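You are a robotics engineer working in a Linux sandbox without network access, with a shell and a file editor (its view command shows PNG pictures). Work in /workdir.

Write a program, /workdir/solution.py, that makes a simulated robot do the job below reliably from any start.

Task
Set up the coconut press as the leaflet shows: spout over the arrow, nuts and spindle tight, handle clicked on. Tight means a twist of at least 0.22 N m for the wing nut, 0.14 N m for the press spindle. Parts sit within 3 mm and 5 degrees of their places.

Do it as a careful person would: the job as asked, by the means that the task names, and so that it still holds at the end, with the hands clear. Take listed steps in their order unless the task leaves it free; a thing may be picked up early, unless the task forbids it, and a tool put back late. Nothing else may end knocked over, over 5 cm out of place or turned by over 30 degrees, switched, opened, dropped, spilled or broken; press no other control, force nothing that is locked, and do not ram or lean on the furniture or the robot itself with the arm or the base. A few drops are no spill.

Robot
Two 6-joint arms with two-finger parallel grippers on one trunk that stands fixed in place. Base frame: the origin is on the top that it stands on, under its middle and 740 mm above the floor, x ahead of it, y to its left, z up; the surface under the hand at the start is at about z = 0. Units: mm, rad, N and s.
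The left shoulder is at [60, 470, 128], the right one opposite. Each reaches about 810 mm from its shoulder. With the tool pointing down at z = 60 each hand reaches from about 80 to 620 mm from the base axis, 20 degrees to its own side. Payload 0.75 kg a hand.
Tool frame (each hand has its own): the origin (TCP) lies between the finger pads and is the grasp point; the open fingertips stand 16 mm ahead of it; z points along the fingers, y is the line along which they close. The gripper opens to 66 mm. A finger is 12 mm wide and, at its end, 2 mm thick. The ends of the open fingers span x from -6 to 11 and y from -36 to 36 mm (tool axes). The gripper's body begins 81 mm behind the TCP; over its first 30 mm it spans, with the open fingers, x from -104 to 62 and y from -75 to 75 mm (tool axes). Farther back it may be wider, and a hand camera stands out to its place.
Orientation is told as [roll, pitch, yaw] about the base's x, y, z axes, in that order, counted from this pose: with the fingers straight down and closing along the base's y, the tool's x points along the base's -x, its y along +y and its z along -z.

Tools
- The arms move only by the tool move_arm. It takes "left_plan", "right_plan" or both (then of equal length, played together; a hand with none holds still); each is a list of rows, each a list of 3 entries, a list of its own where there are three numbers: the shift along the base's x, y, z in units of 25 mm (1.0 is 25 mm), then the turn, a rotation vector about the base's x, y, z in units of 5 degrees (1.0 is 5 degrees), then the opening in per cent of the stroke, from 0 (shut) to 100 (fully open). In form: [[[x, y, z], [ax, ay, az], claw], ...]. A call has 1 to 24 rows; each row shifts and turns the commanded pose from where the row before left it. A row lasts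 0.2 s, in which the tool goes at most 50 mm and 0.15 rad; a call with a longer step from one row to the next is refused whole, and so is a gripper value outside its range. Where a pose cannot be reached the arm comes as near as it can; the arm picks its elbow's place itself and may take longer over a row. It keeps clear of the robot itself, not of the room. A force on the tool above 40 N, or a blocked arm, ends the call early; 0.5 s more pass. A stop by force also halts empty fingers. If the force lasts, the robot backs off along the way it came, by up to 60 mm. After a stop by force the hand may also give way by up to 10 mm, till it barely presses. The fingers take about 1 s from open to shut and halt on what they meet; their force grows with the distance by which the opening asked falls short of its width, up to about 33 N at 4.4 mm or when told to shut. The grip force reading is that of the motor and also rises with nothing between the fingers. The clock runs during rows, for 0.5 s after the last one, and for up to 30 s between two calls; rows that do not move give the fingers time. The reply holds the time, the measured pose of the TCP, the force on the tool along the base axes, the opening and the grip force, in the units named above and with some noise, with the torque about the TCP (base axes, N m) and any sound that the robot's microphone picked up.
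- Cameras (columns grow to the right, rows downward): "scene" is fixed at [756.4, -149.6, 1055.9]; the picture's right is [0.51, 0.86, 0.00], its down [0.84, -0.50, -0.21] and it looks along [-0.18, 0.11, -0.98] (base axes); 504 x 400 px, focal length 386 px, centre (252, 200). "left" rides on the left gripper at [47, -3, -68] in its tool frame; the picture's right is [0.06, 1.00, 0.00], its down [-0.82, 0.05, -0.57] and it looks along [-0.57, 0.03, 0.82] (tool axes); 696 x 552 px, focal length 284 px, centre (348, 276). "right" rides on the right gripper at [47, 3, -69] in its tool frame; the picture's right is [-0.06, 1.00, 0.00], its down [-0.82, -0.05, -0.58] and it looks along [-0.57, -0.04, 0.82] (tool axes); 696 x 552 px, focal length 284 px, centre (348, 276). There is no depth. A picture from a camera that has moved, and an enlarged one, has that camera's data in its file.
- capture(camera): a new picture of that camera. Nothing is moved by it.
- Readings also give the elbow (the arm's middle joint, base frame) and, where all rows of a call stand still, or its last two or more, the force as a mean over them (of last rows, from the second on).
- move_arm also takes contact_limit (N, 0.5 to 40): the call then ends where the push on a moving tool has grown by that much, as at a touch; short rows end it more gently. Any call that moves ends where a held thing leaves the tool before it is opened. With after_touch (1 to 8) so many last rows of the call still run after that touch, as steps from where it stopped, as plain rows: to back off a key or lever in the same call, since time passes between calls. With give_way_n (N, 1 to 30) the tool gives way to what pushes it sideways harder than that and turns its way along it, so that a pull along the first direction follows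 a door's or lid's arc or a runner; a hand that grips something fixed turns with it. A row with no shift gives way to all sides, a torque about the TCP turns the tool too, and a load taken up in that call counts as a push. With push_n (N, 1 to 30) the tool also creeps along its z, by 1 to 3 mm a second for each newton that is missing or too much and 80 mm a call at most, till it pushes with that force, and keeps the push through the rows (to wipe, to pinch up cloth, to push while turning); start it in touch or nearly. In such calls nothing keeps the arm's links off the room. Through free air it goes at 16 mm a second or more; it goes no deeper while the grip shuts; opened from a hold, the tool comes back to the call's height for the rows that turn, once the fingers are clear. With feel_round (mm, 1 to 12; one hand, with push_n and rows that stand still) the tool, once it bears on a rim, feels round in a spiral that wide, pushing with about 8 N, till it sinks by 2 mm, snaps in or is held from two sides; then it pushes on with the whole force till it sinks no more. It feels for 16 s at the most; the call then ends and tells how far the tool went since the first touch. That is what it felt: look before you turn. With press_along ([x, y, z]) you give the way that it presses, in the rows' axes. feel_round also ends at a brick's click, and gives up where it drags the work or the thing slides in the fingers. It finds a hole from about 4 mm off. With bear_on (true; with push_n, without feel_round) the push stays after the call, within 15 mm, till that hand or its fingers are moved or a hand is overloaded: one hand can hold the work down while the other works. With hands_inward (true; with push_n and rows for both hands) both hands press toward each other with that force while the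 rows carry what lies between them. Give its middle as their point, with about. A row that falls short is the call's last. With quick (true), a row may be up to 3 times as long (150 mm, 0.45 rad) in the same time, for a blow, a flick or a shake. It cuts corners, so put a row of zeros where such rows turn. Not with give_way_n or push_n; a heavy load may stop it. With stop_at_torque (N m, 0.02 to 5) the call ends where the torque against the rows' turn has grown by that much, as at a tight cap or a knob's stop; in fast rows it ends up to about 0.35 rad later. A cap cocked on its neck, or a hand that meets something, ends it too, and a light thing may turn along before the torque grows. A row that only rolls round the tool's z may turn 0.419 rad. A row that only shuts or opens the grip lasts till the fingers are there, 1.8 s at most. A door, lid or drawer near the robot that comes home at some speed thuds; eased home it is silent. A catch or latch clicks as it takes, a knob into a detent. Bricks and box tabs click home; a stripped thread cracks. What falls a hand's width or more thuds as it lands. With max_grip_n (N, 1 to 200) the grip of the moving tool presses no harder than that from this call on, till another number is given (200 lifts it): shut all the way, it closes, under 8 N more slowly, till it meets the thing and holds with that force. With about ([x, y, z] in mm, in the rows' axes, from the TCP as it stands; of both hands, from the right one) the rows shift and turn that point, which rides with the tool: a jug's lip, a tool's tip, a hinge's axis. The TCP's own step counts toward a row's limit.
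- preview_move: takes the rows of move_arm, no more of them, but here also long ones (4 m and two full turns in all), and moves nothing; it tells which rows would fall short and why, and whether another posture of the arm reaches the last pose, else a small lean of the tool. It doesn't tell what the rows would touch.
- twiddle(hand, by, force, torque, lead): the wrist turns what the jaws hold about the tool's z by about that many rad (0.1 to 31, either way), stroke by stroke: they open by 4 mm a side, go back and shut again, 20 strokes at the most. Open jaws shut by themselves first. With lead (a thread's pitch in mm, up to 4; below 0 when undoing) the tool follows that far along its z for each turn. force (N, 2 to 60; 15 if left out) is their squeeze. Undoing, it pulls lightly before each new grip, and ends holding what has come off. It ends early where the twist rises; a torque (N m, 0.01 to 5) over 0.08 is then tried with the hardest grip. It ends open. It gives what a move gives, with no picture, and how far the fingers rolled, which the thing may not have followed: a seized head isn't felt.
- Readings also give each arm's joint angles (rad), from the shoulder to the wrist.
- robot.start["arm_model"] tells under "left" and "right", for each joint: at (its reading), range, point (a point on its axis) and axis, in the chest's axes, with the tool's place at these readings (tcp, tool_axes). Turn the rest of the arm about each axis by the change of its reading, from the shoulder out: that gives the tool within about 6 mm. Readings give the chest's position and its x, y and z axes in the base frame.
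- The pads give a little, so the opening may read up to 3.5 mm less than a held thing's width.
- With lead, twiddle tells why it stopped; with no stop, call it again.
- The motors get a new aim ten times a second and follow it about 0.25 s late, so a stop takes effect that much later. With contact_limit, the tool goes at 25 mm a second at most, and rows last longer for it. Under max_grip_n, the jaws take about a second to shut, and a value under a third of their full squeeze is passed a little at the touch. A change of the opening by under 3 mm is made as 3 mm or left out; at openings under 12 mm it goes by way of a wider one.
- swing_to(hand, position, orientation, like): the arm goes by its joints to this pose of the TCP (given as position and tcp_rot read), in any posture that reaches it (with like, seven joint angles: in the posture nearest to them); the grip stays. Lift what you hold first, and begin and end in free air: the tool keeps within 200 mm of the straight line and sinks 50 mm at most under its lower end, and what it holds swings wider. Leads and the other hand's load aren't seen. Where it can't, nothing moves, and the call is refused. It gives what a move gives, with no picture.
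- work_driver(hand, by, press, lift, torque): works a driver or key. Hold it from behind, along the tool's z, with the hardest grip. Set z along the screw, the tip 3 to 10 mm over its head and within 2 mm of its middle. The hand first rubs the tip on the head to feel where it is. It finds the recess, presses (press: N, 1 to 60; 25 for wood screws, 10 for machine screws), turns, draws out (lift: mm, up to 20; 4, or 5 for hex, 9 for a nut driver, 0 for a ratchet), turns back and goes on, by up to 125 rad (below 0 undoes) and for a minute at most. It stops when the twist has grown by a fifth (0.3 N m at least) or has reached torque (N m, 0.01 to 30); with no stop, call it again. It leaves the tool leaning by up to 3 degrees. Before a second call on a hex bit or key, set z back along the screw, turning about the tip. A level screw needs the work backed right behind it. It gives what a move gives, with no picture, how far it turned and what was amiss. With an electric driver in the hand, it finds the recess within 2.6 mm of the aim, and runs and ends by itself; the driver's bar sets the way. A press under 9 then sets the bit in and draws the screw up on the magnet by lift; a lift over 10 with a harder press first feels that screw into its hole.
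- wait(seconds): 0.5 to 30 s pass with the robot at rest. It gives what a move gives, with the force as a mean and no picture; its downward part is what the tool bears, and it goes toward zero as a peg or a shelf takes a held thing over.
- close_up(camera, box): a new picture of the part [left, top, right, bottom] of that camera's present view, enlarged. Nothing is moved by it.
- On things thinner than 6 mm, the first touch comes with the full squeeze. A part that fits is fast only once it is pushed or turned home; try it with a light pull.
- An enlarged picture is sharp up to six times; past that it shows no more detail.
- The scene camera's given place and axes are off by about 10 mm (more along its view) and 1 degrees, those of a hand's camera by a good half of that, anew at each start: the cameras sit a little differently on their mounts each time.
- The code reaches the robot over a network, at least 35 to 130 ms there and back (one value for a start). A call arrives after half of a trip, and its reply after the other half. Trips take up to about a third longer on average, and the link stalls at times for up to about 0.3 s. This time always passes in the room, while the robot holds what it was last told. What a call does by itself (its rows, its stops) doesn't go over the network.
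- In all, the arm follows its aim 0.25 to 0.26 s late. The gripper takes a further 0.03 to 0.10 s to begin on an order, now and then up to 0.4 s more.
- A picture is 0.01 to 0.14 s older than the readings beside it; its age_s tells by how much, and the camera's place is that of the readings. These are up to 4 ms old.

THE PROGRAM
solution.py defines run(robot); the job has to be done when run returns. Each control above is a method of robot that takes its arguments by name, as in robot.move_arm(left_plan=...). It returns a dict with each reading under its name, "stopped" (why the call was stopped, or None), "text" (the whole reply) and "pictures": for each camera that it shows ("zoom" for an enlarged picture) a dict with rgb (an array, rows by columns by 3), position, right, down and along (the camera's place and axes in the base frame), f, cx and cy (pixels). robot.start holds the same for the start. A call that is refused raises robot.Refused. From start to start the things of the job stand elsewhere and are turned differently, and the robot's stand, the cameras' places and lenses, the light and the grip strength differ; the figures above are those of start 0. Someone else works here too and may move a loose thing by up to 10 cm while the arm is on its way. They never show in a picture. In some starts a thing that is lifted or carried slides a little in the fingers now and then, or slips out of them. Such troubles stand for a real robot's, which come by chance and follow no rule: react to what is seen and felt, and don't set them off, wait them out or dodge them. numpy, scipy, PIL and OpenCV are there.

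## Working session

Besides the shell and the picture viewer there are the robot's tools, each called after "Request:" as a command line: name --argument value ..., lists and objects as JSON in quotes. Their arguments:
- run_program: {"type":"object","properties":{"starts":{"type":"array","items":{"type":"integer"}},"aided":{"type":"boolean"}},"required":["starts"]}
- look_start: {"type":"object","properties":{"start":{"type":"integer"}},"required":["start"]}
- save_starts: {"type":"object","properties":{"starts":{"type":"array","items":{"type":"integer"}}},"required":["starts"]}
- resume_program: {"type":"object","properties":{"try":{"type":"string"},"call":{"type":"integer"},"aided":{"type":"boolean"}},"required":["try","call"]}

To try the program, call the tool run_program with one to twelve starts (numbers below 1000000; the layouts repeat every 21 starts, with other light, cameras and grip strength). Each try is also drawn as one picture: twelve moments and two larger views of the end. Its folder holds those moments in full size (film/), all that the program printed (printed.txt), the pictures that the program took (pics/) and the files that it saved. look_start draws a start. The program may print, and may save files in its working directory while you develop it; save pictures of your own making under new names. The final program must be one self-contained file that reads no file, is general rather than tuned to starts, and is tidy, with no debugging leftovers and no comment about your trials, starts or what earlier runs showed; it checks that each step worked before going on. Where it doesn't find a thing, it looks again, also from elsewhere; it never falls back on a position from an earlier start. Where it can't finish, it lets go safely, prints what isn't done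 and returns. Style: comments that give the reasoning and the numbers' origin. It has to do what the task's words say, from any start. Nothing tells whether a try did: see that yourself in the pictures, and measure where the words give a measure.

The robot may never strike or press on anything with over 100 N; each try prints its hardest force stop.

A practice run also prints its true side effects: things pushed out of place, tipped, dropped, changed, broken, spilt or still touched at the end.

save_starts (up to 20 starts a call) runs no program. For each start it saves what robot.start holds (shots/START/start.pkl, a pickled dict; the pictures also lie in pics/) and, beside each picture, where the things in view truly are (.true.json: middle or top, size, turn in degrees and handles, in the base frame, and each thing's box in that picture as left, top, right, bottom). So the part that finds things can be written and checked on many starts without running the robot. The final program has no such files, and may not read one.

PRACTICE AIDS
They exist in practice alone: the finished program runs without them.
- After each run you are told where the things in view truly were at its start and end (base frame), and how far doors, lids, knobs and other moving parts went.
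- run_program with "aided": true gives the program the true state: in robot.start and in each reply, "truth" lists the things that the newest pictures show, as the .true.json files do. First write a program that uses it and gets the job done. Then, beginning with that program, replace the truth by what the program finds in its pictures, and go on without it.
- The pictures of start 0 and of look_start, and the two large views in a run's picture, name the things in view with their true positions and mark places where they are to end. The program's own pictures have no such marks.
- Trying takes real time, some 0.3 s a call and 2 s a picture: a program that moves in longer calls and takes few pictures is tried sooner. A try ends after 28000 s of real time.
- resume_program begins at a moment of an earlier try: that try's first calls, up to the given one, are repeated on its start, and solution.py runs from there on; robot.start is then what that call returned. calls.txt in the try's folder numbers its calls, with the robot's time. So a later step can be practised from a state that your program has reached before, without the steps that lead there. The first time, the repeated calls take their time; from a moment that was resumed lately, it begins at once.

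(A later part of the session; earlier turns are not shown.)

```bash
cd /workdir && cat src/a_geometry.py src/b_shapes.py src/c_vision.py
```

```text
"""Sets up the coconut press: pan, basket, bundle, plate, beam, wing nuts, spindle, handle.

Every part is found by fitting its known edges to the pictures. One Kalman filter holds the
parts' poses together with the errors of the cameras and of the arms' readings, so each look
also calibrates the robot. Lengths are in mm; angles are in rad unless a name says deg.
"""
import functools
import itertools

import cv2
import numpy as np
from numpy.linalg import norm
from scipy.spatial import ConvexHull
from scipy.spatial.transform import Rotation

DEG = np.pi / 180
UP = np.array([0., 0., 1.])


class Trouble(Exception):
    """A step did not work; the text says how."""


# ---------------------------------------------------------------- geometry

def unit(v):
    v = np.asarray(v, float)
    return v / np.maximum(norm(v, axis=-1, keepdims=True), 1e-12)


def frame(R=None, p=(0, 0, 0)):
    T = np.eye(4)
    if R is not None:
        T[:3, :3] = R
    T[:3, 3] = p
    return T


def shift(x=0., y=0., z=0.):
    return frame(None, (x, y, z))


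def spin(axis, angle):
    """A turn about the x, y or z axis (0, 1, 2)."""
    i, j = (axis + 1) % 3, (axis + 2) % 3
    T = np.eye(4)
    T[i, i] = T[j, j] = np.cos(angle)
    T[j, i] = np.sin(angle)
    T[i, j] = -T[j, i]
    return T


def inv(T):
    return frame(T[:3, :3].T, -T[:3, :3].T @ T[:3, 3])


def apply(T, P):
    return np.asarray(P, float) @ T[:3, :3].T + T[:3, 3]


def motion(x):
    """The frame for six numbers: a rotation vector, then a shift."""
    return frame(Rotation.from_rotvec(np.array(x[:3], float)).as_matrix(), x[3:])


def numbers(T):
    """The inverse of motion."""
    return np.r_[Rotation.from_matrix(T[:3, :3]).as_rotvec(), T[:3, 3]]


def between(A, B, part):
    return A @ motion(part * numbers(inv(A) @ B))


def adjoint(T):
    """Carries a small motion from the frame T into the frame that T is given in."""
    A = np.zeros((6, 6))
    A[:3, :3] = A[3:, 3:] = T[:3, :3]
    A[3:, :3] = np.cross(T[:3, 3], T[:3, :3].T).T
    return A


def yaw_of(T):
    return np.arctan2(T[1, 0] - T[0, 1], T[0, 0] + T[1, 1])


def tilt_of(T):
    return np.arccos(np.clip(T[2, 2], -1, 1))


def wrap(angle, period=2 * np.pi):
    return (angle + period / 2) % period - period / 2


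def spread(tilt_deg, yaw_deg, level, height):
    """A pose's covariance from its standard deviations."""
    return np.diag(np.square([tilt_deg * DEG, tilt_deg * DEG, yaw_deg * DEG, level, level, height]))


# ---------------------------------------------------------------- shapes

class Shape:
    """The edges that a thing shows and the solids that it is made of, in its own frame."""

    def __init__(self):
        self.rings, self.lines, self.rods, self.tubes, self.hulls = [], [], [], [], []
        self.skin = np.zeros((0, 3))

    def bounds(self):
        return self.skin.min(0), self.skin.max(0)

    def ring(self, r, z, x=0., y=0., fillet=0.):
        self.rings.append((x, y, z, r, fillet))

    def path(self, *points):
        points = np.array(points, float)
        self.lines += zip(points, points[1:])

    def rectangle(self, x, y, z):
        self.path((x, y, z), (-x, y, z), (-x, -y, z), (x, -y, z), (x, y, z))

    def rod(self, a, b, r, outward=None):
        """A round bar, or with outward only that quarter of it which rounds off an edge."""
        self.rods.append((np.array(a, float), np.array(b, float), r, outward))

    def tube(self, r, z0, z1, bore=0., x=0., y=0.):
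        self.tubes.append((x, y, r, bore, z0, z1))
        a = np.linspace(0, 2 * np.pi, max(6, int(r)), endpoint=False)
        for radius in np.arange(r, bore, -10.):
            for z in np.linspace(z0, z1, 2 + int((z1 - z0) / 8)) if radius == r else [z1]:
                self.skin = np.vstack([self.skin, np.c_[x + radius * np.cos(a), y + radius * np.sin(a), 0 * a + z]])

    def hull(self, corners):
        self.hulls.append(np.unique(ConvexHull(corners).equations.round(6), axis=0))
        self.skin = np.vstack([self.skin, corners])

    def box(self, lo, hi, place=np.eye(4)):
        axes = [np.linspace(a, b, 2 + int((b - a) / 12)) for a, b in zip(lo, hi)]
        grid = np.stack(np.meshgrid(*axes), -1).reshape(-1, 3)
        outer = ((grid == lo) | (grid == hi))[:, :2].any(1) | (grid[:, 2] == hi[2])
        self.hull(apply(place, grid[outer]))

    def cylinder(self, r, z0, z1, bore=0., x=0., y=0., foot=True, top=True):
        self.tube(r, z0, z1, bore, x, y)
        self.rod((x, y, z0), (x, y, z1), r)
        if top:
            self.ring(r, z1, x, y)
        if foot:
            self.ring(r, z0, x, y)
        if bore:
            self.ring(bore, z1, x, y)

    def block(self, lo, hi, fillet=0.):
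        """A box without its lower edges, which shadows mimic too well."""
        (x0, y0, z0), (x1, y1, z1) = np.add(lo, (fillet, fillet, 0)), np.subtract(hi, fillet)
        xs, ys = ((x0, -1), (x1, 1)), ((y0, -1), (y1, 1))
        edges = [((x0, y, z1), (x1, y, z1), (0, v, 1)) for y, v in ys]
        edges += [((x, y0, z1), (x, y1, z1), (u, 0, 1)) for x, u in xs]
        edges += [((x, y, z0), (x, y, z1), (u, v, 0)) for x, u in xs for y, v in ys]
        for a, b, outward in edges:
            if fillet:
                self.rod(a, b, fillet, unit(outward))
            else:
                self.path(a, b)
        self.box(np.add(lo, .3 * fillet), np.subtract(hi, .3 * fillet))

    def outline(self, eye, step):
        """Points on the edges as seen from eye, about step apart, and their tangents."""
        points, tangents = [], []

        def straight(a, b):
            n = max(1, round(norm(b - a) / step))
            points.append(a + np.outer((np.arange(n) + .5) / n, b - a))
            tangents.append(np.tile(unit(b - a), (n, 1)))

        for x, y, z, r, fillet in self.rings:
            a = np.linspace(0, 2 * np.pi, max(6, round(2 * np.pi * r / step)), endpoint=False)
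            out, tangent = np.c_[np.cos(a), np.sin(a), 0 * a], np.c_[-np.sin(a), np.cos(a), 0 * a]
            p = out * (r - fillet) + (x, y, z - fillet)
            if fillet:
                side = unit(np.cross(tangent, eye - p))
                p = p + fillet * side * np.sign((side * (out + UP)).sum(1))[:, None]
            points.append(p)
            tangents.append(tangent)
        for a, b in self.lines:
            straight(a, b)
        for a, b, r, outward in self.rods:
            axis = unit(b - a)
            off = eye - a - axis * ((eye - a) @ axis)
            c = min(r / max(norm(off), 1e-6), 1.)
            across = np.sqrt(1 - c * c) * np.cross(axis, unit(off))
            for side in (c * unit(off) + across, c * unit(off) - across):
                if outward is None or side @ outward > .5:
                    straight(a + r * side, b + r * side)
        return np.vstack(points), np.vstack(tangents)

    def hides(self, P, eye, skin=.12):
        """Which of the points P lie behind one of the solids, each shrunk by skin."""
        d = eye - P
        d = np.where(np.abs(d) < 1e-9, 1e-9, d)
        hidden = np.zeros(len(P), bool)
        for planes in self.hulls:
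            rate = d @ planes[:, :3].T + 1e-12
            t = -(P @ planes[:, :3].T + planes[:, 3] + skin) / rate
            hidden |= np.where(rate < 0, t, 0).max(1, initial=0) < np.where(rate > 0, t, 1).min(1, initial=1)
        a = (d[:, :2] ** 2).sum(1)
        for x, y, r, bore, z0, z1 in self.tubes:
            q = P[:, :2] - (x, y)
            mid = -(q * d[:, :2]).sum(1) / a
            miss = (q ** 2).sum(1) - a * mid ** 2
            outer, inner = (np.sqrt(np.maximum(s ** 2 - miss, 0) / a) for s in (r - skin, max(bore + skin, 0)))
            t0, t1 = (z0 + skin - P[:, 2]) / d[:, 2], (z1 - skin - P[:, 2]) / d[:, 2]
            lo = np.maximum(np.maximum(np.minimum(t0, t1), mid - outer), 0)
            hi = np.minimum(np.minimum(np.maximum(t0, t1), mid + outer), 1)
            hidden |= (lo < hi) & ((lo < mid - inner) | (hi > mid + inner) | (bore == 0))
        return hidden

    def distance(self, P):
        """How far each of the points P is from the solids; near corners it comes out too small."""
        d = np.full(len(P), np.inf)
        for planes in self.hulls:
            d = np.minimum(d, (P @ planes[:, :3].T + planes[:, 3]).max(1))
        for x, y, r, bore, z0, z1 in self.tubes:
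            radius = np.hypot(P[:, 0] - x, P[:, 1] - y)
            d = np.minimum(d, np.max([radius - r, bore - radius - 99 * (bore == 0), z0 - P[:, 2], P[:, 2] - z1], 0))
        return d


# The sizes were measured in close-ups. Each origin lies under the middle of the thing's foot.
POST_X = 72.      # the posts stand this far either side of the base's middle
BASE_TOP = 18.
SHOULDER_Z = 133.  # the beam rests on the posts' shoulders
STUD_TOP = 160.
BEAM_HIGH = 18.
PAN_FLOOR = 3.5


def base_shape():
    s = Shape()
    s.block((-100, -70, 0), (100, 70, BASE_TOP), 4.8)
    s.cylinder(57, BASE_TOP, 22.8, bore=53)
    s.ring(53, BASE_TOP)
    for x in (-POST_X, POST_X):
        s.cylinder(11, BASE_TOP, 22.5, x=x, foot=False)
        s.cylinder(7.4, 22.5, SHOULDER_Z, x=x, foot=False)
        s.cylinder(3.8, SHOULDER_Z, 158.5, x=x, top=False)
        s.ring(2.8, STUD_TOP, x=x)
    return s


def pan_shape():
    """The spout points along -y, as does the arrow on the base."""
    s = Shape()
    s.cylinder(52, 0, 26, bore=49.35)
    s.tube(52, 0, PAN_FLOOR)
    s.rod((0, -52, 12.2), (0, -81, 12.2), 5.4)
    s.box((-3.6, -81, 8.6), (3.6, -52, 15.8))
    for a in np.arange(30, 360, 60) * DEG:
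        s.cylinder(2.46, 4, 9, x=39.7 * np.cos(a), y=39.7 * np.sin(a), top=False)
    return s


def basket_shape():
    s = Shape()
    s.cylinder(36, 0, 70, bore=33)
    return s


def bundle_shape():
    s = Shape()
    s.cylinder(28, 8, 46.5, foot=False, top=False)
    s.tube(24, 0, 54)
    s.ring(28.4, 42)
    s.ring(28, 54.5, fillet=8.)
    return s


def plate_shape():
    s = Shape()
    s.cylinder(32, 1, 7, top=False, foot=False)
    s.ring(32, 7.6, fillet=1.)
    s.cylinder(11.1, 7.6, 35, top=False)
    s.ring(11.1, 36, fillet=1.)
    return s


def beam_shape():
    s = Shape()
    s.block((-88, -15, 0), (88, 15, BEAM_HIGH))
    s.cylinder(14, BEAM_HIGH, 24, bore=8.4)
    for x in (-POST_X, POST_X):
        s.ring(4.4, BEAM_HIGH, x=x)
    return s


def nut_shape():
    s = Shape()
    s.cylinder(9, 0, 11, bore=4.3)
    for sign in (1, -1):
        wing = [(19 * sign, 12), (19 * sign, 22), (13 * sign, 22), (7 * sign, 11)]
        for y in (-2, 2):
            s.path(*[(x, y, z) for x, z in wing])
        for x, z in wing[1:3]:
            s.path((x, -2, z), (x, 2, z))
        s.hull([(x, y, z) for x, z in wing + [(8.5 * sign, 2)] for y in (-2, 2)])
    return s


def spindle_shape():
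    s = Shape()
    s.cylinder(6.9, 0, 33.4, top=False, foot=False)
    s.cylinder(8, 33.4, 56, top=False)
    s.cylinder(15.75, 56, 73, top=False)
    s.ring(15.75, 74, fillet=1.)
    s.block((-5, -5, 74), (5, 5, 85.5))
    s.rectangle(5, 5, 74)
    s.rectangle(3.4, 3.4, 88)
    s.box((-3.4, -3.4, 80), (3.4, 3.4, 88))
    return s


def handle_shape():
    s = Shape()
    s.block((-13, -12, 0), (13, 12, 16))
    s.rectangle(5.5, 5.5, 16)
    s.block((13.3, -7.8, 0), (60, 7.8, 15.4), 3.)
    s.block((-60, -7.8, 0), (-13.3, 7.8, 15.4), 3.)
    return s


def slab_shape(height):
    """The board and the rack."""
    s = Shape()
    s.block((-130, -150, 0), (130, 150, height))
    return s


def leaflet_shape():
    """An A3 sheet that leans back and faces -y; the origin is the middle of its lower edge.

    White on a pale table shows poorly, so the printed grid and the dark panel count as edges.
    """
    s = Shape()
    lean = spin(0, -28 * DEG)
    s.box((-210, 0, 0), (210, 3, 297), lean)
    frames = [(-210, 210, 0, 297), (-201, 201, 8, 268), (106, 196, 35, 97)]
    paths = [[(x0, z0), (x1, z0), (x1, z1), (x0, z1), (x0, z0)] for x0, x1, z0, z1 in frames]
    for path in paths + [[(-201, 139), (201, 139)]] + [[(x, 8), (x, 268)] for x in (-100, 0, 100)]:
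        s.path(*apply(lean, [(x, 0, z) for x, z in path]))
    return s


def finger_edges(gap):
    """Those edges of the fingers that the hand's own camera sees, in the tool frame."""
    s = Shape()
    y = gap / 2 - .3
    for side in (1, -1):
        s.path(*np.array([(-18.5, y + 4.7, -34), (-1, y, 16), (8.8, y, 16), (8.8, y + 1.6, 16),
                          (13.9, y + 11.2, -8)]) * (1, side, 1))
    return s


@functools.cache
def finger_shape(gap):
    s = Shape()
    y = gap / 2 - .3
    for side in (1, -1):
        tip = [(x, y + out, 16) for x in (-1, 8.8) for out in (0, 1.6)]
        root = [(-25.5, y + 6.6, -54), (31, y + 6.6, -54), (-16, y + 29.7, -54), (23.6, y + 29.7, -54)]
        s.hull(np.array(tip + root) * (1, side, 1))
        s.hull(np.array([(x, y + out, z) for x in (-22, 26) for out in (8, 32) for z in (-28, -74)]) * (1, side, 1))
    return s


HAND = Shape()  # in the tool frame: the rail, the bracket behind it, the camera and the wrist
HAND.box((-32, -75, -102), (28, 75, -74))
HAND.box((-112, -26, -140), (-32, 26, -92))
HAND.box((28, -12, -100), (62, 12, -62))
HAND.tube(38, -215, -102)
LINK = Shape()  # the upper arm or the forearm
LINK.tube(36, -20, 320)


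def apart(a, A, b, B, far=40.):
    """The distance, up to far, between the shapes a and b at the poses A and B."""
    (low_a, high_a), (low_b, high_b) = a.bounds, b.bounds
    middles = apply(A, low_a + high_a) + A[:3, 3] - apply(B, low_b + high_b) - B[:3, 3]
    if norm(middles) > norm(high_a - low_a) + norm(high_b - low_b) + 2 * far:
        return far
    least = far
    for shape, T, other in ((a, inv(A) @ B, b), (b, inv(B) @ A, a)):
        P = apply(T, other.skin)
        P = P[((P > shape.bounds[0] - least) & (P < shape.bounds[1] + least)).all(1)]
        if len(P):
            least = min(least, shape.distance(P).min())
    return least


# ---------------------------------------------------------------- pictures

def doubled(normal):
    """Each direction with its angle doubled, so that an edge counts alike from both sides."""
    return np.c_[normal[:, 0] ** 2 - normal[:, 1] ** 2, 2 * normal[:, 0] * normal[:, 1]].astype(np.float32)


class Picture:
    def __init__(self, data):
        self.rgb = np.asarray(data['rgb'])
        self.f, self.centre = data['f'], np.array([data['cx'], data['cy']]) - .5
        axes = np.stack([data['right'], data['down'], data['along']], 1)
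        self.read = frame(Rotation.from_matrix(axes).as_matrix(), data['position'])
        self.size = np.array(self.rgb.shape[1::-1])
        # On a log scale an edge in the shade counts like one in the light. Colour gets more
        # weight than brightness, since the edge of a shadow has little of it.
        log = np.log(self.rgb.astype(np.float32) + 25)
        grey = log.mean(2, keepdims=True)
        self.log = .7 * grey + 2 * (log - grey)
        self.cache = {}

    def project(self, P):
        return self.centre + self.f * P[..., :2] / np.maximum(P[..., 2:], 1e-3)

    def gradients(self, blur):
        if blur not in self.cache:
            smooth = cv2.GaussianBlur(self.log, (0, 0), blur)
            self.cache[blur] = [cv2.Sobel(smooth, -1, *d, scale=.31 * blur) for d in ((1, 0), (0, 1))]
        return self.cache[blur]

    def directions(self, cell):
        """Per cell of pixels, the edges' direction as a doubled angle; of length 1 for a clear edge."""
        if ('directions', cell) not in self.cache:
            gx, gy = self.gradients(max(1., .6 * cell))
            z = (gx * gx - gy * gy).sum(2) + 2j * (gx * gy).sum(2)
            z = z / (np.abs(z) + .1 ** 2)
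            z = cv2.GaussianBlur(np.dstack([z.real, z.imag]), (0, 0), .5 * cell)
            self.cache['directions', cell] = z[::cell, ::cell].copy()
        return self.cache['directions', cell]

    def nearest_edges(self, uv, normal, reach):
        """For each point the way along its normal to the likeliest edge, and that edge's clearness."""
        s = np.arange(-int(reach) - 2, int(reach) + 3, dtype=np.float32)
        at = (uv[:, None] + s[None, :, None] * normal[:, None]).astype(np.float32)
        gx, gy = (cv2.remap(g, at[..., 0], at[..., 1], cv2.INTER_CUBIC)
                  for g in self.gradients(1. if reach < 6 else 1.5))
        nx, ny = normal[:, 0, None, None], normal[:, 1, None, None]
        # An edge counts only where it runs within 30 degrees of the expected one.
        g = np.sqrt(np.maximum(((gx * nx + gy * ny) ** 2 - 3 * (gy * nx - gx * ny) ** 2).sum(2), 0))
        mid = g[:, 1:-1]
        clear = (mid >= g[:, :-2]) * (mid > g[:, 2:]) * mid ** 2 / (mid ** 2 + .08 ** 2)
        k = (clear * mid ** .25 * np.exp(-.5 * (s[1:-1] / (.6 * reach)) ** 2)).argmax(1)
        rows = np.arange(len(uv))
        a, b, c = g[rows, k], g[rows, k + 1], g[rows, k + 2]
        return s[k + 1] + np.clip(.5 * (a - c) / np.minimum(a - 2 * b + c, -1e-9), -.5, .5), clear[rows, k]

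    def best_shift(self, uv, normal, reach, cell):
        """The shift of up to reach pixels that lays an outline best on the edges, and the match."""
        r = int(reach / cell) + 1
        field = np.pad(self.directions(cell), ((r + 1, r + 1), (r + 1, r + 1), (0, 0)))
        total = np.zeros((2 * r + 1, 2 * r + 1), np.float32)
        for (u, v), want in zip(np.round(uv / cell).astype(int) + 1, doubled(normal)):
            total += field[v:v + 2 * r + 1, u:u + 2 * r + 1] @ want
        v, u = np.unravel_index(total.argmax(), total.shape)
        return np.array([u - r, v - r]) * cell, total[v, u] / (len(uv) + 10)


class Matcher:
    """Fits one shape to one picture. Poses are those of the shape in the camera's frame."""

    def __init__(self, picture, shape, screens=()):
        self.picture, self.shape, self.screens = picture, shape, screens

    def visible(self, T, pixels):
        """The edge points in view, about pixels apart: own frame, place and normal in the picture."""
        pic, eye = self.picture, inv(T)[:3, 3]
        P, tangent = self.shape.outline(eye, max(pixels * norm(eye) / pic.f, .3))
        C = apply(T, P)
        uv = pic.project(C)
        normal = unit((pic.project(C + .05 * tangent @ T[:3, :3].T) - uv)[:, ::-1] * (1, -1))
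        seen = (C[:, 2] > 10) & (uv > 3).all(1) & (uv < pic.size - 4).all(1) & ~self.shape.hides(P, eye)
        for shape, place, skin in self.screens:
            seen[seen] = ~shape.hides(apply(inv(place), C[seen]), inv(place)[:3, 3], skin)
        return P[seen], uv[seen], normal[seen]

    def rates(self, T, P, way):
        """How many pixels each point moves along its way, per small motion of the shape."""
        C = apply(T, P)
        g = np.c_[way, -(way * C[:, :2]).sum(1) / C[:, 2]] * self.picture.f / C[:, 2:] @ T[:3, :3]
        return np.c_[np.cross(P, g), g]

    def slide(self, T, doubt, reach, cell):
        """T moved by the best shift in the picture, in the way that its covariance makes likeliest."""
        P, uv, normal = self.visible(T, 2.5 * cell)
        if len(P) < 8:
            return 0., T
        step, match = self.picture.best_shift(uv, normal, reach, cell)
        J = np.array([self.rates(T, P, np.tile(way, (len(P), 1))).mean(0) for way in np.eye(2)])
        return match, T @ motion(doubt @ J.T @ np.linalg.solve(J @ doubt @ J.T + 1e-3 * np.eye(2), step))

    def fit(self, T, expected, doubt, reach):
        """Draws T onto the edges. Gives the share of the outline found, the pose and its information."""
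        prior = np.linalg.inv(doubt + 1e-10 * np.eye(6))
        for reach in np.maximum(reach * .7 ** np.arange(7), 3):
            P, uv, normal = self.visible(T, 4)
            if len(P) < 12:
                return 0., T, np.zeros((6, 6))
            # The shapes are true to about 0.2 mm, the edges to about a pixel.
            noise = np.hypot(1., .2 * self.picture.f / np.median(apply(T, P)[:, 2]))
            off, clear = self.picture.nearest_edges(uv, normal, max(reach, 2 * noise))
            J, x = self.rates(T, P, normal), np.zeros(6)
            for scale in (.6, .6, .3, .3, .3):
                miss = (off - J @ x) / max(scale * reach, noise)
                weight = clear / (1 + miss ** 2) ** 2 / (2 * noise) ** 2
                information = J.T @ (J * weight[:, None])
                x = np.linalg.solve(information + prior, J.T @ (weight * off) + prior @ numbers(inv(T) @ expected))
            T = T @ motion(x)
        return (clear * np.exp(-.5 * ((off - J @ x) / noise) ** 2)).sum() / (len(P) + 10), T, information

    def guesses(self, expected, doubt, P, normal):
        """A few poses whose edges run like the picture's: the best of random draws, bred from coarse to fine."""
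        pic, random = self.picture, np.random.default_rng(0)
        J, prior = self.rates(expected, P, normal), np.linalg.inv(doubt + 1e-10 * np.eye(6))
        reach = np.sqrt(np.percentile(((J @ doubt) * J).sum(1), 90))
        best, brood, scatter = np.zeros((1, 6)), 6000, doubt
        for cell in [cell for cell in (12, 8, 8, 5, 5) if cell < reach / 1.5] + [3, 3, 2, 2]:
            steps = random.multivariate_normal(np.zeros(6), scatter, brood * len(best), check_valid='ignore')
            X = np.vstack([best, np.repeat(best, brood, 0) + steps])
            moved = P @ Rotation.from_rotvec(-X[:, :3]).as_matrix() + X[:, None, 3:]
            at = (pic.project(apply(expected, moved)) / cell).astype(np.float32)
            match = (cv2.remap(pic.directions(cell), at, None, cv2.INTER_LINEAR) * doubled(normal)).sum((1, 2))
            best = X[np.argsort(.01 * ((X @ prior) * X).sum(1) - match / (len(P) + 10))[:100]]
            brood, scatter = 14, np.linalg.inv(2 * prior + J.T @ J / len(P) / (.4 * cell) ** 2)
        unlike = []
        for x in best:
            if all(norm(J @ (x - y)) > 3 * np.sqrt(len(P)) for y in unlike):
                unlike.append(x)
        return [expected @ motion(x) for x in unlike[:4]]

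    def find(self, expected, doubt):
        """Like fit, from starting points that cover the doubt about the expected pose."""
        def worth(found):
            """A fit far from the expected pose may lie on the wrong edges, so it has to be that much better."""
            way = numbers(inv(expected) @ found[1])
            return found[0] - .015 * way @ np.linalg.solve(doubt + 1e-10 * np.eye(6), way)

        P, _, normal = self.visible(expected, 6)
        if len(P) < 8:
            return 0., expected, np.zeros((6, 6))
        some = slice(None, None, 1 + len(P) // 120)
        fits = [self.fit(T, expected, doubt, 7) for T in self.guesses(expected, doubt, P[some], normal[some])]
        return max([self.fit(expected, expected, doubt, 8), *fits], key=worth)
```

```bash
cd /workdir && cat src/d_filter.py src/e_arm.py src/f_bench.py
```

```text
# ---------------------------------------------------------------- what is known

class Filter:
    """A Kalman filter over six numbers for each member. The members form a tree of frames."""

    def __init__(self):
        self.members, self.covariance = [], np.zeros((0, 0))

    def add(self, member, covariance):
        self.members.append(member)
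        self.covariance = np.pad(self.covariance, (0, 6))
        slot = slice(len(self.covariance) - 6, len(self.covariance))
        self.covariance[slot, slot] = covariance
        return slot

    def rates(self, body, viewer=None):
        """How the body moves against the viewer, in its own frame, per change of the state."""
        J = np.zeros((6, len(self.covariance)))
        for member, sign in ((body, 1), (viewer, -1)):
            while member:
                J[:, member.slot] += sign * member.twists()
                member = member.parent
        return adjoint(inv(body.pose())) @ J

    def doubt(self, body, viewer=None):
        J = self.rates(body, viewer)
        return J @ self.covariance @ J.T

    def update(self, body, viewer, seen, information):
        """Takes in that the body was seen at this pose in the viewer's frame."""
        done = np.zeros(len(self.covariance))
        for _ in range(3):  # errors of several degrees are not linear enough for one round
            J = self.rates(body, viewer)
            miss = numbers(inv(body.pose()) @ (viewer.pose() if viewer else np.eye(4)) @ seen) + J @ done
            gain = self.covariance @ J.T @ np.linalg.solve(np.eye(6) + information @ J @ self.covariance @ J.T,
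                                                           information)
            for member in self.members:
                member.nudge((gain @ miss - done)[member.slot])
            done = gain @ miss
        self.covariance -= gain @ J @ self.covariance
        self.covariance = (self.covariance + self.covariance.T) / 2


class Body:
    """A frame at an uncertain place in its parent's frame."""

    def __init__(self, known, parent, place, covariance):
        self.known, self.parent, self.place = known, parent, place
        self.slot = known.add(self, covariance)

    def pose(self):
        return self.parent.pose() @ self.place if self.parent else self.place

    def twists(self):
        return adjoint(self.pose())

    def nudge(self, x):
        self.place = self.place @ motion(x)

    def loosen(self, covariance, keep=1.):
        """Keeps that share of what is known about the place and adds new doubt."""
        self.known.covariance[self.slot] *= keep
        self.known.covariance[:, self.slot] *= keep
        self.known.covariance[self.slot, self.slot] += covariance

    def put(self, parent, place, covariance):
        self.parent, self.place = parent, place
        self.loosen(covariance, keep=0.)

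    def hand_to(self, parent):
        """From now on the body moves with another parent."""
        change = np.eye(len(self.known.covariance))
        change[self.slot] = self.known.rates(self, parent)
        self.known.covariance = change @ self.known.covariance @ change.T
        self.parent, self.place = parent, inv(parent.pose()) @ self.pose() if parent else self.pose()


class Thing(Body):
    def __init__(self, known, name, shape, period):
        """period: the turn about its z after which it looks the same; 0 for a round thing."""
        super().__init__(known, None, np.eye(4), np.zeros((6, 6)))
        self.name, self.shape, self.period, self.found = name, shape, period, False

    def skin(self):
        return apply(self.pose(), self.shape.skin)


class Linkage:
    """An arm's six joints, each of which truly stands at its reading plus an unknown offset.

    The angles are counted so that the tool's axes are Rz(a) Ry(b + c) Rz(d) Ry(e) Rz(f), with
    the elbow up and e above 0.
    """

    def __init__(self, known, parent, model, chest):
        points = np.array(model['point']) + chest
        tcp = np.array(model['tcp']) + chest
        self.parent, self.shoulder = parent, points[1]
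        self.lengths = norm([points[3] - points[1], points[5] - points[3], tcp - points[5]], axis=1)
        self.q = self.angles(frame(np.array(model['tool_axes']).T, tcp))
        # The waist and the rolls have ranges that are the same both ways, so their signs don't matter.
        joints = [0, 1, 3, 4, 5, 6]
        zero = (self.q - np.array(model['at'])[joints]) * [0, 1, 1, 0, 1, 0]
        self.limits = np.array(model['range'])[joints] + zero[:, None]
        self.offsets = np.zeros(6)
        self.slot = known.add(self, np.diag(np.square(np.array([1., 1.2, 1.5, 3.5, 3.5, 3.5]) * DEG)))

    def frames(self, q):
        upper, fore, hand = self.lengths
        frames = [frame(None, self.shoulder)]
        for axis, angle, length in zip((2, 1, 1, 2, 1, 2), q, (0, 0, upper, fore, 0, 0)):
            frames.append(frames[-1] @ shift(z=length) @ spin(axis, angle))
        return frames[1:] + [frames[-1] @ shift(z=hand)]

    def tool(self, q):
        return self.frames(q)[-1]

    def angles(self, T):
        """The joint angles for a pose of the tool; out of reach the elbow comes out straight."""
        upper, fore, hand = self.lengths
        x, y, z = T[:3, 3] - hand * T[:3, 2] - self.shoulder
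        a = np.arctan2(y, x)
        c = np.arccos(np.clip((x * x + y * y + z * z - upper ** 2 - fore ** 2) / (2 * upper * fore), -1, 1))
        b = np.arctan2(np.hypot(x, y), z) - np.arctan2(fore * np.sin(c), upper + fore * np.cos(c))
        M = (spin(2, a) @ spin(1, b + c)).T[:3, :3] @ T[:3, :3]
        return np.array([a, b, c, np.arctan2(M[1, 2], M[0, 2]), tilt_of(M), np.arctan2(M[2, 1], -M[2, 0])])

    def pose(self):
        return self.parent.pose() @ self.tool(self.q + self.offsets)

    def twists(self):
        stand = self.parent.pose()
        return np.array([adjoint(stand @ F)[:, axis]
                         for F, axis in zip(self.frames(self.q + self.offsets), (2, 1, 1, 2, 1, 2))]).T

    def nudge(self, x):
        self.offsets = self.offsets + x


# ---------------------------------------------------------------- the arms

OPEN = 65.9
# How far each joint's aim has to lead before friction lets it move; from sweeps in small steps.
FRICTION = np.array([6.5, 14., 5., 3., 3., 7.]) * 1e-3
# The joints' stiffness in N mm per rad; from how far the tool gives under a known push.
STIFFNESS = np.array([45., 265., 227., 10., 37., 10.]) * 1e3
# What the joint offsets don't explain of the tool's true pose; it changes along the way.
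STRAY = spread(.2, .2, .7, .7)


def reading(reply, side):
    axes = Rotation.from_euler('xyz', reply[side + '_tcp_rot']).as_matrix() @ np.diag([-1., 1., -1.])
    return frame(axes, reply[side + '_position'])


class Camera(Body):
    def __init__(self, known, name, parent, place, covariance, picture):
        super().__init__(known, parent, place, covariance)
        self.name, self.nominal, self.wide = name, place, picture


class Arm:
    """Moves the true tool, as the filter knows it, against friction and sag."""

    def __init__(self, robot, side, known):
        self.robot, self.side, start = robot, side, robot.start
        self.stand = Body(known, None, np.eye(4), spread(.25, .25, 5., 4.))
        self.links = Linkage(known, self.stand, start['arm_model'][side], np.array(start['chest position']))
        self.tool = Body(known, self.links, np.eye(4), STRAY)
        picture = Picture(start['pictures'][side])
        self.camera = Camera(known, side, self.tool, inv(reading(start, side)) @ picture.read,
                             spread(.4, .4, 4., 6.), picture)
        self.held, self.claw, self.sounds = None, 100., ''
        self.take_reply(start)
        self.sag = np.array([0., -.018, -.011, 0., -.002, 0.])  # a first guess, which every free move mends
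        self.aim = self.links.q + self.sag

    def take_pose(self, T):
        step = numbers(inv(self.links.tool(self.links.q)) @ T)
        self.links.q = self.links.angles(T)
        way = norm(step[3:]) + 200 * norm(step[:3])
        if way > .5:
            keep = np.exp(-way / 250)
            self.tool.place = motion(keep * numbers(self.tool.place))
            # The second term is the step of the joints' encoders.
            self.tool.loosen((1 - keep ** 2) * STRAY + spread(.04, .04, .25, .25), keep)

    def take_reply(self, reply):
        self.take_pose(reading(reply, self.side))
        self.gap, self.force = reply[self.side + '_finger_gap'], np.array(reply[self.side + '_ft_force'])
        self.twist = -np.array(reply[self.side + '_torque']) @ self.links.tool(self.links.q)[:3, 2]
        self.stopped = reply.get('stopped')
        self.sounds += str(reply.get('heard', ''))

    def pose(self):
        return self.tool.pose()

    def angles(self, T):
        """The readings at which the true tool stands at T."""
        return self.links.angles(inv(self.stand.pose()) @ T @ inv(self.tool.place)) - self.links.offsets

    def pose_at(self, q):
        return self.stand.pose() @ self.links.tool(q + self.links.offsets) @ self.tool.place

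    def carrying(self, T):
        """The tool's pose that brings the held thing to T."""
        return T @ inv(self.held.place)

    def slack(self, q):
        """The least that any joint has left, in rad, to its limit, a straight elbow or a straight wrist."""
        low, high = self.links.limits.T
        return min((q - low).min(), (high - q).min(), q[2] - .2, q[4] - .25)

    def raised(self, T, z):
        """The pose T lifted to at least the height z, and drawn toward the shoulder till it is in reach."""
        T = shift(z=max(z - T[2, 3], 0)) @ T
        wrist = apply(T, (0, 0, -self.links.lengths[2])) - apply(self.stand.pose(), self.links.shoulder)
        over = norm(wrist[:2]) - np.sqrt(max((self.links.lengths[:2].sum() - 10) ** 2 - wrist[2] ** 2, 0))
        return shift(*-unit(wrist[:2]) * max(over, 0)) @ T

    def rows(self, aims):
        rows = []
        for aim in aims:
            A, B = self.links.tool(self.aim), self.links.tool(aim)
            turn = A[:3, :3] @ numbers(inv(A) @ B)[:3]
            rows.append([((B - A)[:3, 3] / 25).tolist(), (turn / (5 * DEG)).tolist(), self.claw])
            self.aim = aim
        return rows

    def dense(self, aims, pace):
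        """The aims with more between them, so that no row is longer than pace mm or 0.14 rad."""
        dense = []
        for a, b in zip([self.aim, *aims], aims):
            n = 1
            while True:
                path = np.linspace(a, b, n + 1)
                tools = [self.links.tool(q) for q in path]
                steps = np.array([numbers(inv(A) @ B) for A, B in zip(tools, tools[1:])])
                over = max(norm(steps[:, 3:], axis=1).max() / pace, norm(steps[:, :3], axis=1).max() / .14)
                if over <= 1:
                    break
                n = max(n + 1, int(n * over))
            dense += list(path[1:])
        return dense

    def play(self, aims, pace=30., **options):
        return self.send(self.dense(aims, pace), **options)

    def send(self, aims, **options):
        """Sends a row for each aim. True if all of them ran."""
        for k in range(0, len(aims), 24):
            reply = self.robot.move_arm(**{self.side + '_plan': self.rows(aims[k:k + 24])}, **options)
            self.take_reply(reply)
            if self.stopped or 'out of reach' in reply['text'] or 'push_n' in options:
                self.anchor()
            if self.stopped:
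                return False
        return True

    def lead(self, path):
        """The aims that make the joints follow a path of readings."""
        path = np.array(path)
        rate = np.diff(path, axis=0, prepend=[self.links.q]) * len(path)
        return path + self.sag + FRICTION * np.clip(rate / .002, -1, 1)

    def give(self, force):
        """How far the aims have to lie beyond the readings for the tool to press with this force."""
        return self.links.twists().T @ np.r_[np.cross(self.pose()[:3, 3], force), force] / STIFFNESS

    def follow(self, path, pace=30., free=True):
        """Goes through a path of readings. In free air the miss at the end mends the sag."""
        aims = self.lead(path)
        if not self.play(aims, pace):
            raise Trouble(f'the {self.side} arm was {self.stopped}')
        if free:
            driven = np.abs(aims[-1] - path[-1] - self.sag) > .9 * FRICTION
            self.sag += driven * np.clip(.7 * (path[-1] - self.links.q), -.02, .02)

    def straight(self, goal, start=None):
        start = self.pose() if start is None else start
        step = numbers(inv(start) @ goal)
        n = 1 + int(max(norm(step[3:]) / 15, norm(step[:3]) / .1))
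        return [self.angles(between(start, goal, k / n)) for k in range(1, n + 1)]

    def line(self, goal, pace=15., free=True):
        self.follow(self.straight(goal), pace, free)

    def settle(self, goal, body=None, within=(1., 1.5, 1., 2.), tries=8):
        """Brings the tool, or a body that it holds, to the goal. within: tilt, yaw (deg), level, height (mm).

        A joint that moves lands about 0.002 rad off, so each step moves only those joints that
        gain more than that; for the last millimetre these are mostly the wrist's.
        """
        body, scale = body or self.tool, np.sqrt(np.diag(spread(*within)))
        for attempt in range(tries + 1):
            at = body.pose()
            miss = np.r_[at[:3, :3] @ numbers(inv(at) @ goal)[:3], (goal - at)[:3, 3]] / scale
            worst = max(norm(miss[:2]), abs(miss[2]), norm(miss[3:5]), abs(miss[5]))
            if worst <= 1 or attempt == tries:
                return worst <= 1
            J = adjoint(shift(*-at[:3, 3])) @ self.links.twists() / scale[:, None]
            steps = []
            for choice in range(1, 64):
                moving = (choice >> np.arange(6)) % 2
                step = np.linalg.lstsq(J * moving, miss, rcond=None)[0] * moving
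                steps.append((norm(J @ step - miss) ** 2 + norm(J * moving * .002) ** 2, step))
            step = min(steps, key=lambda s: s[0])[1]
            self.follow([self.links.q + step / max(np.abs(step).max() / .15, 1)])

    def anchor(self):
        """Aims at where the arm stands. Rows only add to the aim, and a stop leaves it unknown."""
        self.aim = self.links.q + self.sag
        T = self.links.tool(self.aim)
        orientation = Rotation.from_matrix(T[:3, :3] @ np.diag([-1., 1., -1.])).as_euler('xyz')
        try:
            reply = self.robot.swing_to(hand=self.side, position=T[:3, 3].tolist(), orientation=orientation.tolist())
            self.take_reply(reply | {'stopped': self.stopped})
        except self.robot.Refused:
            self.aim = self.links.q.copy()  # what the robot says it aims at after a stop

    def press(self, force, rows, **options):
        """Has the robot press straight down for so many rows."""
        self.send([self.aim] * rows, push_n=force, press_along=[0, 0, -1], **options)

    def rolled(self, angle, step=.4):
        """The aims that turn the last joint alone, by step for each row."""
        return list(self.aim + np.outer(np.linspace(0, angle, 2 + int(abs(angle) / step))[1:], np.eye(6)[5]))

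    def roll(self, angle, step=.4, **options):
        return self.send(self.rolled(angle, step), **options)

    def relax(self):
        """Takes the load off the tool, so that it doesn't spring when the fingers open."""
        self.play([self.links.q + self.sag])

    def grip(self, gap, then=(), **options):
        """Opens or shuts the fingers, and then goes through these aims."""
        self.claw = float(np.clip(100 * gap / OPEN, 0, 100))
        self.send([self.aim, *then], **options)

    def solids(self, q=None, gap=None):
        """The fingers, the hand and the two links with their poses."""
        q = self.links.q if q is None else q
        frames = [self.stand.pose() @ F for F in self.links.frames(q + self.links.offsets)]
        fingers, T = finger_shape(round(self.gap if gap is None else gap, 1)), frames[-1] @ self.tool.place
        return [(fingers, T), (HAND, T), (LINK, frames[1]), (LINK, frames[2])]


def pointing(yaw, lean=0.):
    """A tool pose at the origin: fingers down and turned by yaw, their tips leaning ahead by lean.

    The lean is about the line along which they close, so the pads stay upright; the hand's
    camera is on the low side.
    """
    return spin(2, yaw) @ spin(1, np.pi - lean)


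# ---------------------------------------------------------------- looking

class Bench:
    """The arms, the cameras and the things on the table."""

    def __init__(self, robot):
        self.robot, self.known = robot, Filter()
        self.left, self.right = self.arms = [Arm(robot, side, self.known) for side in ('left', 'right')]
        picture = Picture(robot.start['pictures']['scene'])
        self.scene = Camera(self.known, 'scene', None, picture.read, spread(.8, .8, 8., 14.), picture)
        half, quarter = np.pi, np.pi / 2
        self.things = [Thing(self.known, *kind) for kind in (
            ('base', base_shape(), half), ('leaflet', leaflet_shape(), 2 * half),
            ('board', slab_shape(10), half), ('rack', slab_shape(29), half),
            ('pan', pan_shape(), 2 * half), ('basket', basket_shape(), 0), ('plate', plate_shape(), 0),
            ('bundle', bundle_shape(), 0), ('beam', beam_shape(), half), ('handle', handle_shape(), half),
            ('spindle', spindle_shape(), quarter), ('wing nut', nut_shape(), half), ('wing nut', nut_shape(), half))]
        (self.base, self.leaflet, self.board, self.rack, self.pan, self.basket, self.plate, self.bundle,
         self.beam, self.handle, self.spindle, *self.nuts) = self.things

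    def shoot(self, camera, points=None, margin=0.):
        """A new picture; enlarged to just show these points of the room and a margin in mm."""
        if points is None:
            data = self.robot.capture(camera=camera.name)['pictures'][camera.name]
        else:
            wide, C = camera.wide, apply(inv(camera.pose()), points)
            uv, pad = wide.project(C), margin * wide.f / np.maximum(C[:, 2:], 30)
            lo, hi = np.clip([(uv - pad).min(0), (uv + pad).max(0)], 0, wide.size)
            half = wide.size / 2 * np.clip(((hi - lo) / wide.size).max(), 1 / 6, 1)
            middle = np.clip((lo + hi) / 2, half, wide.size - half)
            box = np.round(np.r_[middle - half, middle + half]).astype(int).tolist()
            data = self.robot.close_up(camera=camera.name, box=box)['pictures']['zoom']
        picture = Picture(data)
        for arm in self.arms:
            if camera is arm.camera:  # the joints may have crept since the last move
                arm.take_pose(picture.read @ inv(camera.nominal))
        return picture

    def matcher(self, camera, picture, thing):
        """A matcher that leaves out what the arms and the other things hide."""
        view = inv(camera.pose())
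        screens = [(other.shape, view @ other.pose(), 0.) for other in self.things if other.found and other is not thing]
        for arm in self.arms:
            if camera is arm.camera:
                screens.append((finger_shape(round(arm.gap, 1)), view @ arm.pose(), -.7))
            else:
                screens += [(shape, view @ T, -4.) for shape, T in arm.solids()]
        return Matcher(picture, thing.shape, screens)

    def accept(self, camera, body, seen, information):
        # However many pixels agree, a shape is no truer than about 0.2 mm and 0.2 degrees; the bundle is lumpy.
        floor = spread(1., 1., .6, .6) if body is self.bundle else spread(.2, .2, .2, .2)
        self.known.update(body, camera, seen, np.linalg.solve(np.eye(6) + information @ floor, information))

    def observe(self, camera, picture, thing, least=.35, moved=None):
        """Looks for the thing where it is expected, and learns from it. True if it is there.

        moved: the covariance of a mishap that may have befallen it, tried where the fit is poor.
        """
        matcher, expected = self.matcher(camera, picture, thing), inv(camera.pose()) @ thing.pose()
        # A search that is too narrow ends on the wrong edges, so it covers more than the doubt.
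        doubt = 3 * self.known.doubt(thing, camera)
        found = matcher.find(expected, doubt)
        if moved is not None and found[0] < .65:
            wider = matcher.find(expected, doubt + moved)
            if wider[0] > max(found[0] + .06, least):
                found = wider
                thing.loosen(moved)
        if found[0] >= least:
            self.accept(camera, thing, *found[1:])
        return found[0] >= least

    def observe_fingers(self, arm, picture):
        """The fingers in their own camera's picture tell where that camera sits on the hand."""
        matcher = Matcher(picture, finger_edges(arm.gap))
        share, seen, information = matcher.find(inv(arm.camera.place), self.known.doubt(arm.tool, arm.camera))
        if share > .6:
            self.accept(arm.camera, arm.tool, seen, information)
        return share > .6

    def resting(self, thing, x, y, yaw):
        """The pose of a thing that stands at this place, and the doubt that goes with it."""
        z, doubt = 0., spread(.05, 10., 30., .1)
        if thing in (self.base, self.leaflet, self.board, self.rack):
            return shift(x, y, z) @ spin(2, yaw), doubt
        radius = np.abs(thing.shape.skin[:, 0]).max()
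        for slab in (self.board, self.rack):
            u, v, _ = apply(inv(slab.pose()), (x, y, 0))
            outside, top = max(abs(u) - 130, abs(v) - 150), slab.shape.skin[:, 2].max()
            if slab.found and outside < -6:
                z = top
            elif slab.found and outside < radius and slab is self.board:  # it may stand aslant on the edge
                z, doubt = .7 * top, spread(8., 10., 30., 2.5)
        if thing is self.spindle and z > 20:
            z -= 24  # it stands in a hole of the rack
        return shift(x, y, z) @ spin(2, yaw), doubt

    def candidates(self, camera, picture, thing, area, yaws):
        """The likeliest poses of the thing within the area (x0, x1, y0, y1): (share, pose, information)."""
        matcher, view = self.matcher(camera, picture, thing), inv(camera.pose())
        distance = norm(apply(view, (np.mean(area[:2]), np.mean(area[2:]), 0)))
        stride, pixel = min(70., distance / 8), distance / picture.f
        size = norm(thing.shape.skin[:, :2], axis=1).max()
        cell = int(np.clip(size / 25 / pixel, 2, 6))
        bare, slid = Matcher(picture, thing.shape), []
        for x in np.arange(area[0] + stride / 2, area[1] + stride / 2, stride):
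            for y in np.arange(area[2] + stride / 2, area[3] + stride / 2, stride):
                for yaw in yaws:
                    T = view @ self.resting(thing, x, y, yaw)[0]
                    slid.append(bare.slide(T, spread(0, 0, 30., 0), .7 * stride / pixel, cell))
        found, tried = [], []
        for _, T in sorted(slid, key=lambda s: -s[0]):
            W = camera.pose() @ T
            if any(norm(W[:2, 3] - V[:2, 3]) < 8 and abs(wrap(yaw_of(W) - yaw_of(V))) < .3 for V in tried):
                continue
            if self.occupied(thing, W):
                continue
            tried.append(W)
            W, doubt = self.resting(thing, *W[:2, 3], yaw_of(W))
            found.append(matcher.find(view @ W, spread(.7, 0, 0, 5.) + np.minimum(doubt, spread(8., 4., 4., 3.))))
            if len(tried) == 5:
                break
        return sorted(found, key=lambda f: -f[0])

    def occupied(self, thing, T):
        """Whether another part is known to be where this one would be."""
        if thing in (self.leaflet, self.board, self.rack):
            return False
        others = [t for t in self.things if t.found and t not in (thing, self.leaflet, self.board, self.rack)]
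        return any(t.shape.distance(apply(inv(t.pose()) @ T, thing.shape.skin)).min() < -1.2
                   or norm(t.pose()[:3, 3] - T[:3, 3]) < 15 for t in others)

    def search(self, thing, views, yaw=(0., np.pi), least=.4):
        """Finds a thing that is turned by yaw[0] +- yaw[1] in one of the views (camera, picture, area)."""
        size = norm(thing.shape.skin[:, :2], axis=1).max()
        span = min(2 * yaw[1], thing.period)
        n = 1 + int(span * np.clip(size / 10, 3, 12))
        yaws = yaw[0] + span * ((np.arange(n) + .5) / n - .5)
        thing.found = False
        found = [(*f, camera) for camera, picture, area in views
                 for f in self.candidates(camera, picture, thing, area, yaws) if f[0] >= least]
        if found:
            _, seen, information, camera = max(found, key=lambda f: f[0])
            W = camera.pose() @ seen
            thing.put(None, *self.resting(thing, *W[:2, 3], yaw_of(W)))
            self.accept(camera, thing, seen, information)
            thing.found = True
        return thing.found
```

```bash
cd /workdir && cat src/g_plan.py
```

```text
# ---------------------------------------------------------------- planning

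class Room:
    """What one arm has to keep clear of."""

    def __init__(self, bench, arm, moved=None, alone=False):
        """moved: other poses for some things, None for those that are gone. alone: the other arm will give way."""
        poses = {thing: thing.pose() for thing in bench.things if thing.found and thing is not arm.held}
        self.arm, self.solids = arm, [(t.shape, T) for t, T in (poses | (moved or {})).items() if T is not None]
        if not alone:
            self.solids += [solid for other in bench.arms if other is not arm for solid in other.solids()]

    def distance(self, shape, T):
        return min(apart(shape, T, *solid) for solid in self.solids)

    def clearance(self, q, gap=None, loaded=False):
        """The room round the arm. The fingers are known best, so they get 6 mm for free; the links lose 5."""
        solids = self.arm.solids(q, gap)
        if loaded:
            solids.append((self.arm.held.shape, solids[0][1] @ self.arm.held.place))
        return min(min(self.distance(shape, T), apply(T, shape.skin)[:, 2].min()) + bonus
                   for (shape, T), bonus in zip(solids, (6, 0, -5, -5, 6)))

    def strain(self, poses):
        """A cost for being near the end of the reach or of a joint in these poses; inf beyond them."""
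        angles = [self.arm.angles(T) for T in poses]
        slack = min(self.arm.slack(q) for q in angles)
        # With a slack of 0.15 the wrist can still go 6 mm farther out, for what a closer look shows.
        return 3 * max(.5 - slack, 0) + .1 * abs(angles[0][5]) if slack > .15 else np.inf

    def best(self, choices, gap, limit=np.inf):
        """Of the choices (cost, poses of the tool, anything) the cheapest that the arm can do, or None."""
        ranked = sorted(((cost + self.strain(poses), k) for k, (cost, poses, _) in enumerate(choices)))
        best = None
        for cost, k in ranked:
            if cost >= limit:
                break
            room = np.inf
            for T in choices[k][1]:
                room = min(room, self.clearance(self.arm.angles(T), gap)) if room > 7 else room
            cost += .1 * max(15 - room, 0)
            if room > 7 and cost < limit:
                limit, best = cost, (cost, choices[k][2])
        return best

    def route(self, goal):
        """Up, across and down to the goal, as low as leaves 22 mm: three paths of readings."""
        arm, start, routes = self.arm, self.arm.pose(), []
        loaded = arm.held is not None
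        ends = [(T[:3, 3], self.clearance(arm.angles(T), loaded=loaded)) for T in (start, goal)]
        for z in range(int(min(start[2, 3], goal[2, 3])), 380, 25):
            a, b = (T if z <= T[2, 3] else arm.raised(T, z) for T in (start, goal))
            qa, qb = arm.angles(a), arm.angles(b)
            legs = [arm.straight(a), list(np.linspace(qa, qb, 2 + int(np.abs(qb - qa).max() / .06))[1:]),
                    arm.straight(goal, b)]
            if min(arm.slack(q) for q in legs[0][1:] + legs[1] + legs[2]) < -.05:
                continue
            spare = np.inf
            for q in legs[0] + legs[1] + legs[2]:
                at = arm.pose_at(q)[:3, 3]
                # Near its ends the way can't have more room than they have.
                wanted = min(22., *(room - 2 + .1 * norm(at - p) for p, room in ends))
                spare = min(spare, self.clearance(q, loaded=loaded) - wanted)
                if spare < -12:
                    break
            routes.append((spare, legs))
            if spare >= 0:
                break
        spare, legs = max(routes, key=lambda r: r[0], default=(-np.inf, None))
        if spare < -12:
            raise Trouble(f'the {arm.side} arm finds no free way')
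        return legs


class Hold:
    """The ways to grip a thing.

    point: what comes between the pads, depth mm behind the fingers' ends. width: the thing's
    thickness there. play: how much wider the fingers come. closing: the turns about the point's
    vertical, with 0 for closing along y. round_by: the turns of all that about the thing's axis.
    """

    def __init__(self, point, depth, width, play, closing=(0,), round_by=(0,), leans=(0, 10, 20, 30, 40, -10, -20),
                 sideways=(0,), force=200):
        self.width, self.opening, self.force = width, min(width + play, OPEN), force
        # The pads' middle lies 3 mm along the tool's x. A lean to the side turns them off the
        # faces that they grip, so it costs most; the lower finger then keeps its height.
        self.grasps = sorted(
            ((abs(lean) / (40 if lean > 0 else 25) + abs(side) / 6,
              spin(2, a * DEG) @ shift(*point) @ shift(z=width / 3 * abs(side * DEG)) @ spin(2, b * DEG)
              @ spin(0, side * DEG) @ pointing(0, lean * DEG) @ shift(-3, 0, depth - 16))
             for a in round_by for b in closing for lean in leans for side in sideways), key=lambda g: g[0])


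HOLDS = {
    'pan': Hold((50.7, 0, 19), 7, 2.7, 15, (90, -90), [a for a in range(0, 360, 15) if abs(a - 270) > 20],
                sideways=(0, 5, -5, 10, -10)),
    'basket': Hold((34.5, 0, 61), 9, 3, 15, (90, -90), sideways=(0, 5, -5, 10, -10)),
    # Soft food keeps a dent from about 7 N on.
    'bundle': Hold((0, 0, 45), 5, 57, 15, leans=(0, 10, 20, 30, 40, 50, 60), force=5),
    'plate': Hold((0, 0, 26), 10, 22.2, 18, leans=(0, 10, 20, 30, 40, 50)),
    'beam': Hold((0, 0, 11), 6, 30, 16, sideways=(0, 4, -4, 8, -8, 12, -12, 16, -16)),
    'wing nut': Hold((0, 0, 17), 8, 38, 14, (90,), leans=(0, 10, 20, 30, 40, 50)),  # by the ends of its wings
    'spindle': Hold((0, 0, 66), 7, 31.5, 16),
    'handle': Hold((0, 0, 10), 5, 24, 16),
}


def twins(period):
    """The turns about its z that leave a thing as it is."""
    return [spin(2, a) for a in np.arange(0, 2 * np.pi - .01, period or 15 * DEG)]


def lifted(T, *heights):
    return [shift(z=z) @ T for z in heights]


class Thread:
    """pitch in mm, tight in N m. The fingers grip at the height grip, depth mm behind their ends."""

    def __init__(self, pitch, tight, stroke, grip, depth):
        self.pitch, self.tight, self.stroke, self.grip, self.depth = pitch, tight, stroke, grip, depth


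class Seat:
    """A thing's place, in the frame of the first of the marks: the things that show where it is.

    Heights count from the final one. mouth: where the thing enters. rise: where it is clear of the
    posts. release: where the fingers let go. within: the tilt, yaw (deg) and offset (mm) that still
    enter. way: 'slide' it in, 'feel' for the hole, or 'drop' it the last bit.
    """

    def __init__(self, marks, place, period, mouth, rise, within, release=0., way='slide', thread=None):
        self.marks, self.place, self.period, self.mouth, self.rise = marks, place, period, mouth, rise
        self.within, self.release, self.way, self.thread = (*within, 1.5), release, way, thread
        self.parent = marks[0] if marks else None

    def pose(self):
        return self.parent.pose() @ self.place if self.parent else self.place

    def goals(self):
        return [self.pose() @ S for S in twins(self.period)]

    def miss(self, thing):
        """How the thing stands against its place: tilt and yaw (deg), offset of its middle and height (mm)."""
        T = inv(self.pose()) @ thing.pose()
        middle = apply(T, (0, 0, thing.shape.bounds[1][2] / 2))
        return tilt_of(T) / DEG, wrap(yaw_of(T), self.period) / DEG if self.period else 0., norm(middle[:2]), T[2, 3]


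def lift_of(thing):
    """How far a thing is lifted straight; the spindle stands 24 mm deep in the rack."""
    return 35 if thing.name == 'spindle' else 20


def plan_transfer(bench, thing, start, seat):
    """The arm and the grasp with which to take the thing from the pose start to the seat, or None."""
    hold, limit, plan = HOLDS[thing.name], np.inf, None
    for arm in bench.arms:
        here, there = Room(bench, arm, {thing: start}, alone=True), Room(bench, arm, {thing: None}, alone=True)
        for cost, G in hold.grasps:
            if cost >= limit:
                break
            takes = [(cost, lifted(start @ S @ G, 0, lift_of(thing)), S @ G) for S in twins(thing.period)]
            puts = [(0., lifted(goal @ G, seat.release, seat.rise), None) for goal in seat.goals()]
            least = min(there.strain(poses) for _, poses, _ in puts)
            take = least < np.inf and here.best(takes, hold.opening, limit - least)
            put = take and there.best(puts, hold.width + 10, limit - take[0])
            if put:
                limit, plan = take[0] + put[0], (arm, take[1])
    return plan


def free_places(bench, thing, near):
    """Seats on the table, the board or the rack with room all round the thing, the nearest first."""
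    if thing is bench.spindle:  # it would not stand on its nose
        yield Seat([bench.rack], shift(60, 60, 5), 0, 24, 35, (1., 10., .6))
        return
    others = [t for t in bench.things if t.found and t is not thing]
    grid = [(x, y) for x in range(300, 541, 40) for y in range(-440, 441, 40)]
    for x, y in sorted(grid, key=lambda spot: norm(spot - near)):
        T = bench.resting(thing, x, y, np.pi / 2)[0]
        on = [slab for slab in (bench.board, bench.rack)
              if (np.abs(apply(inv(slab.pose()) @ T, thing.shape.skin)[:, :2]) < (125, 145)).all()]
        if all(apart(thing.shape, T, t.shape, t.pose()) > (15 if t in (bench.board, bench.rack) else 30)
               for t in others if t not in on):
            yield Seat([], T, thing.period, 0, 25, (2., 10., 4.))


def plan_stopover(bench, thing, seat):
    """Where no single grip serves both ends: a place on the way, with the arm and the grasp to get there."""
    near = (thing.pose()[:2, 3] + 2 * seat.pose()[:2, 3]) / 3
    for place in itertools.islice(free_places(bench, thing, near), 25):
        plan = plan_transfer(bench, thing, thing.pose(), place)
        if plan and plan_transfer(bench, thing, place.pose(), seat):
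            return place, plan
    raise Trouble(f'the {thing.name} is out of reach')
```

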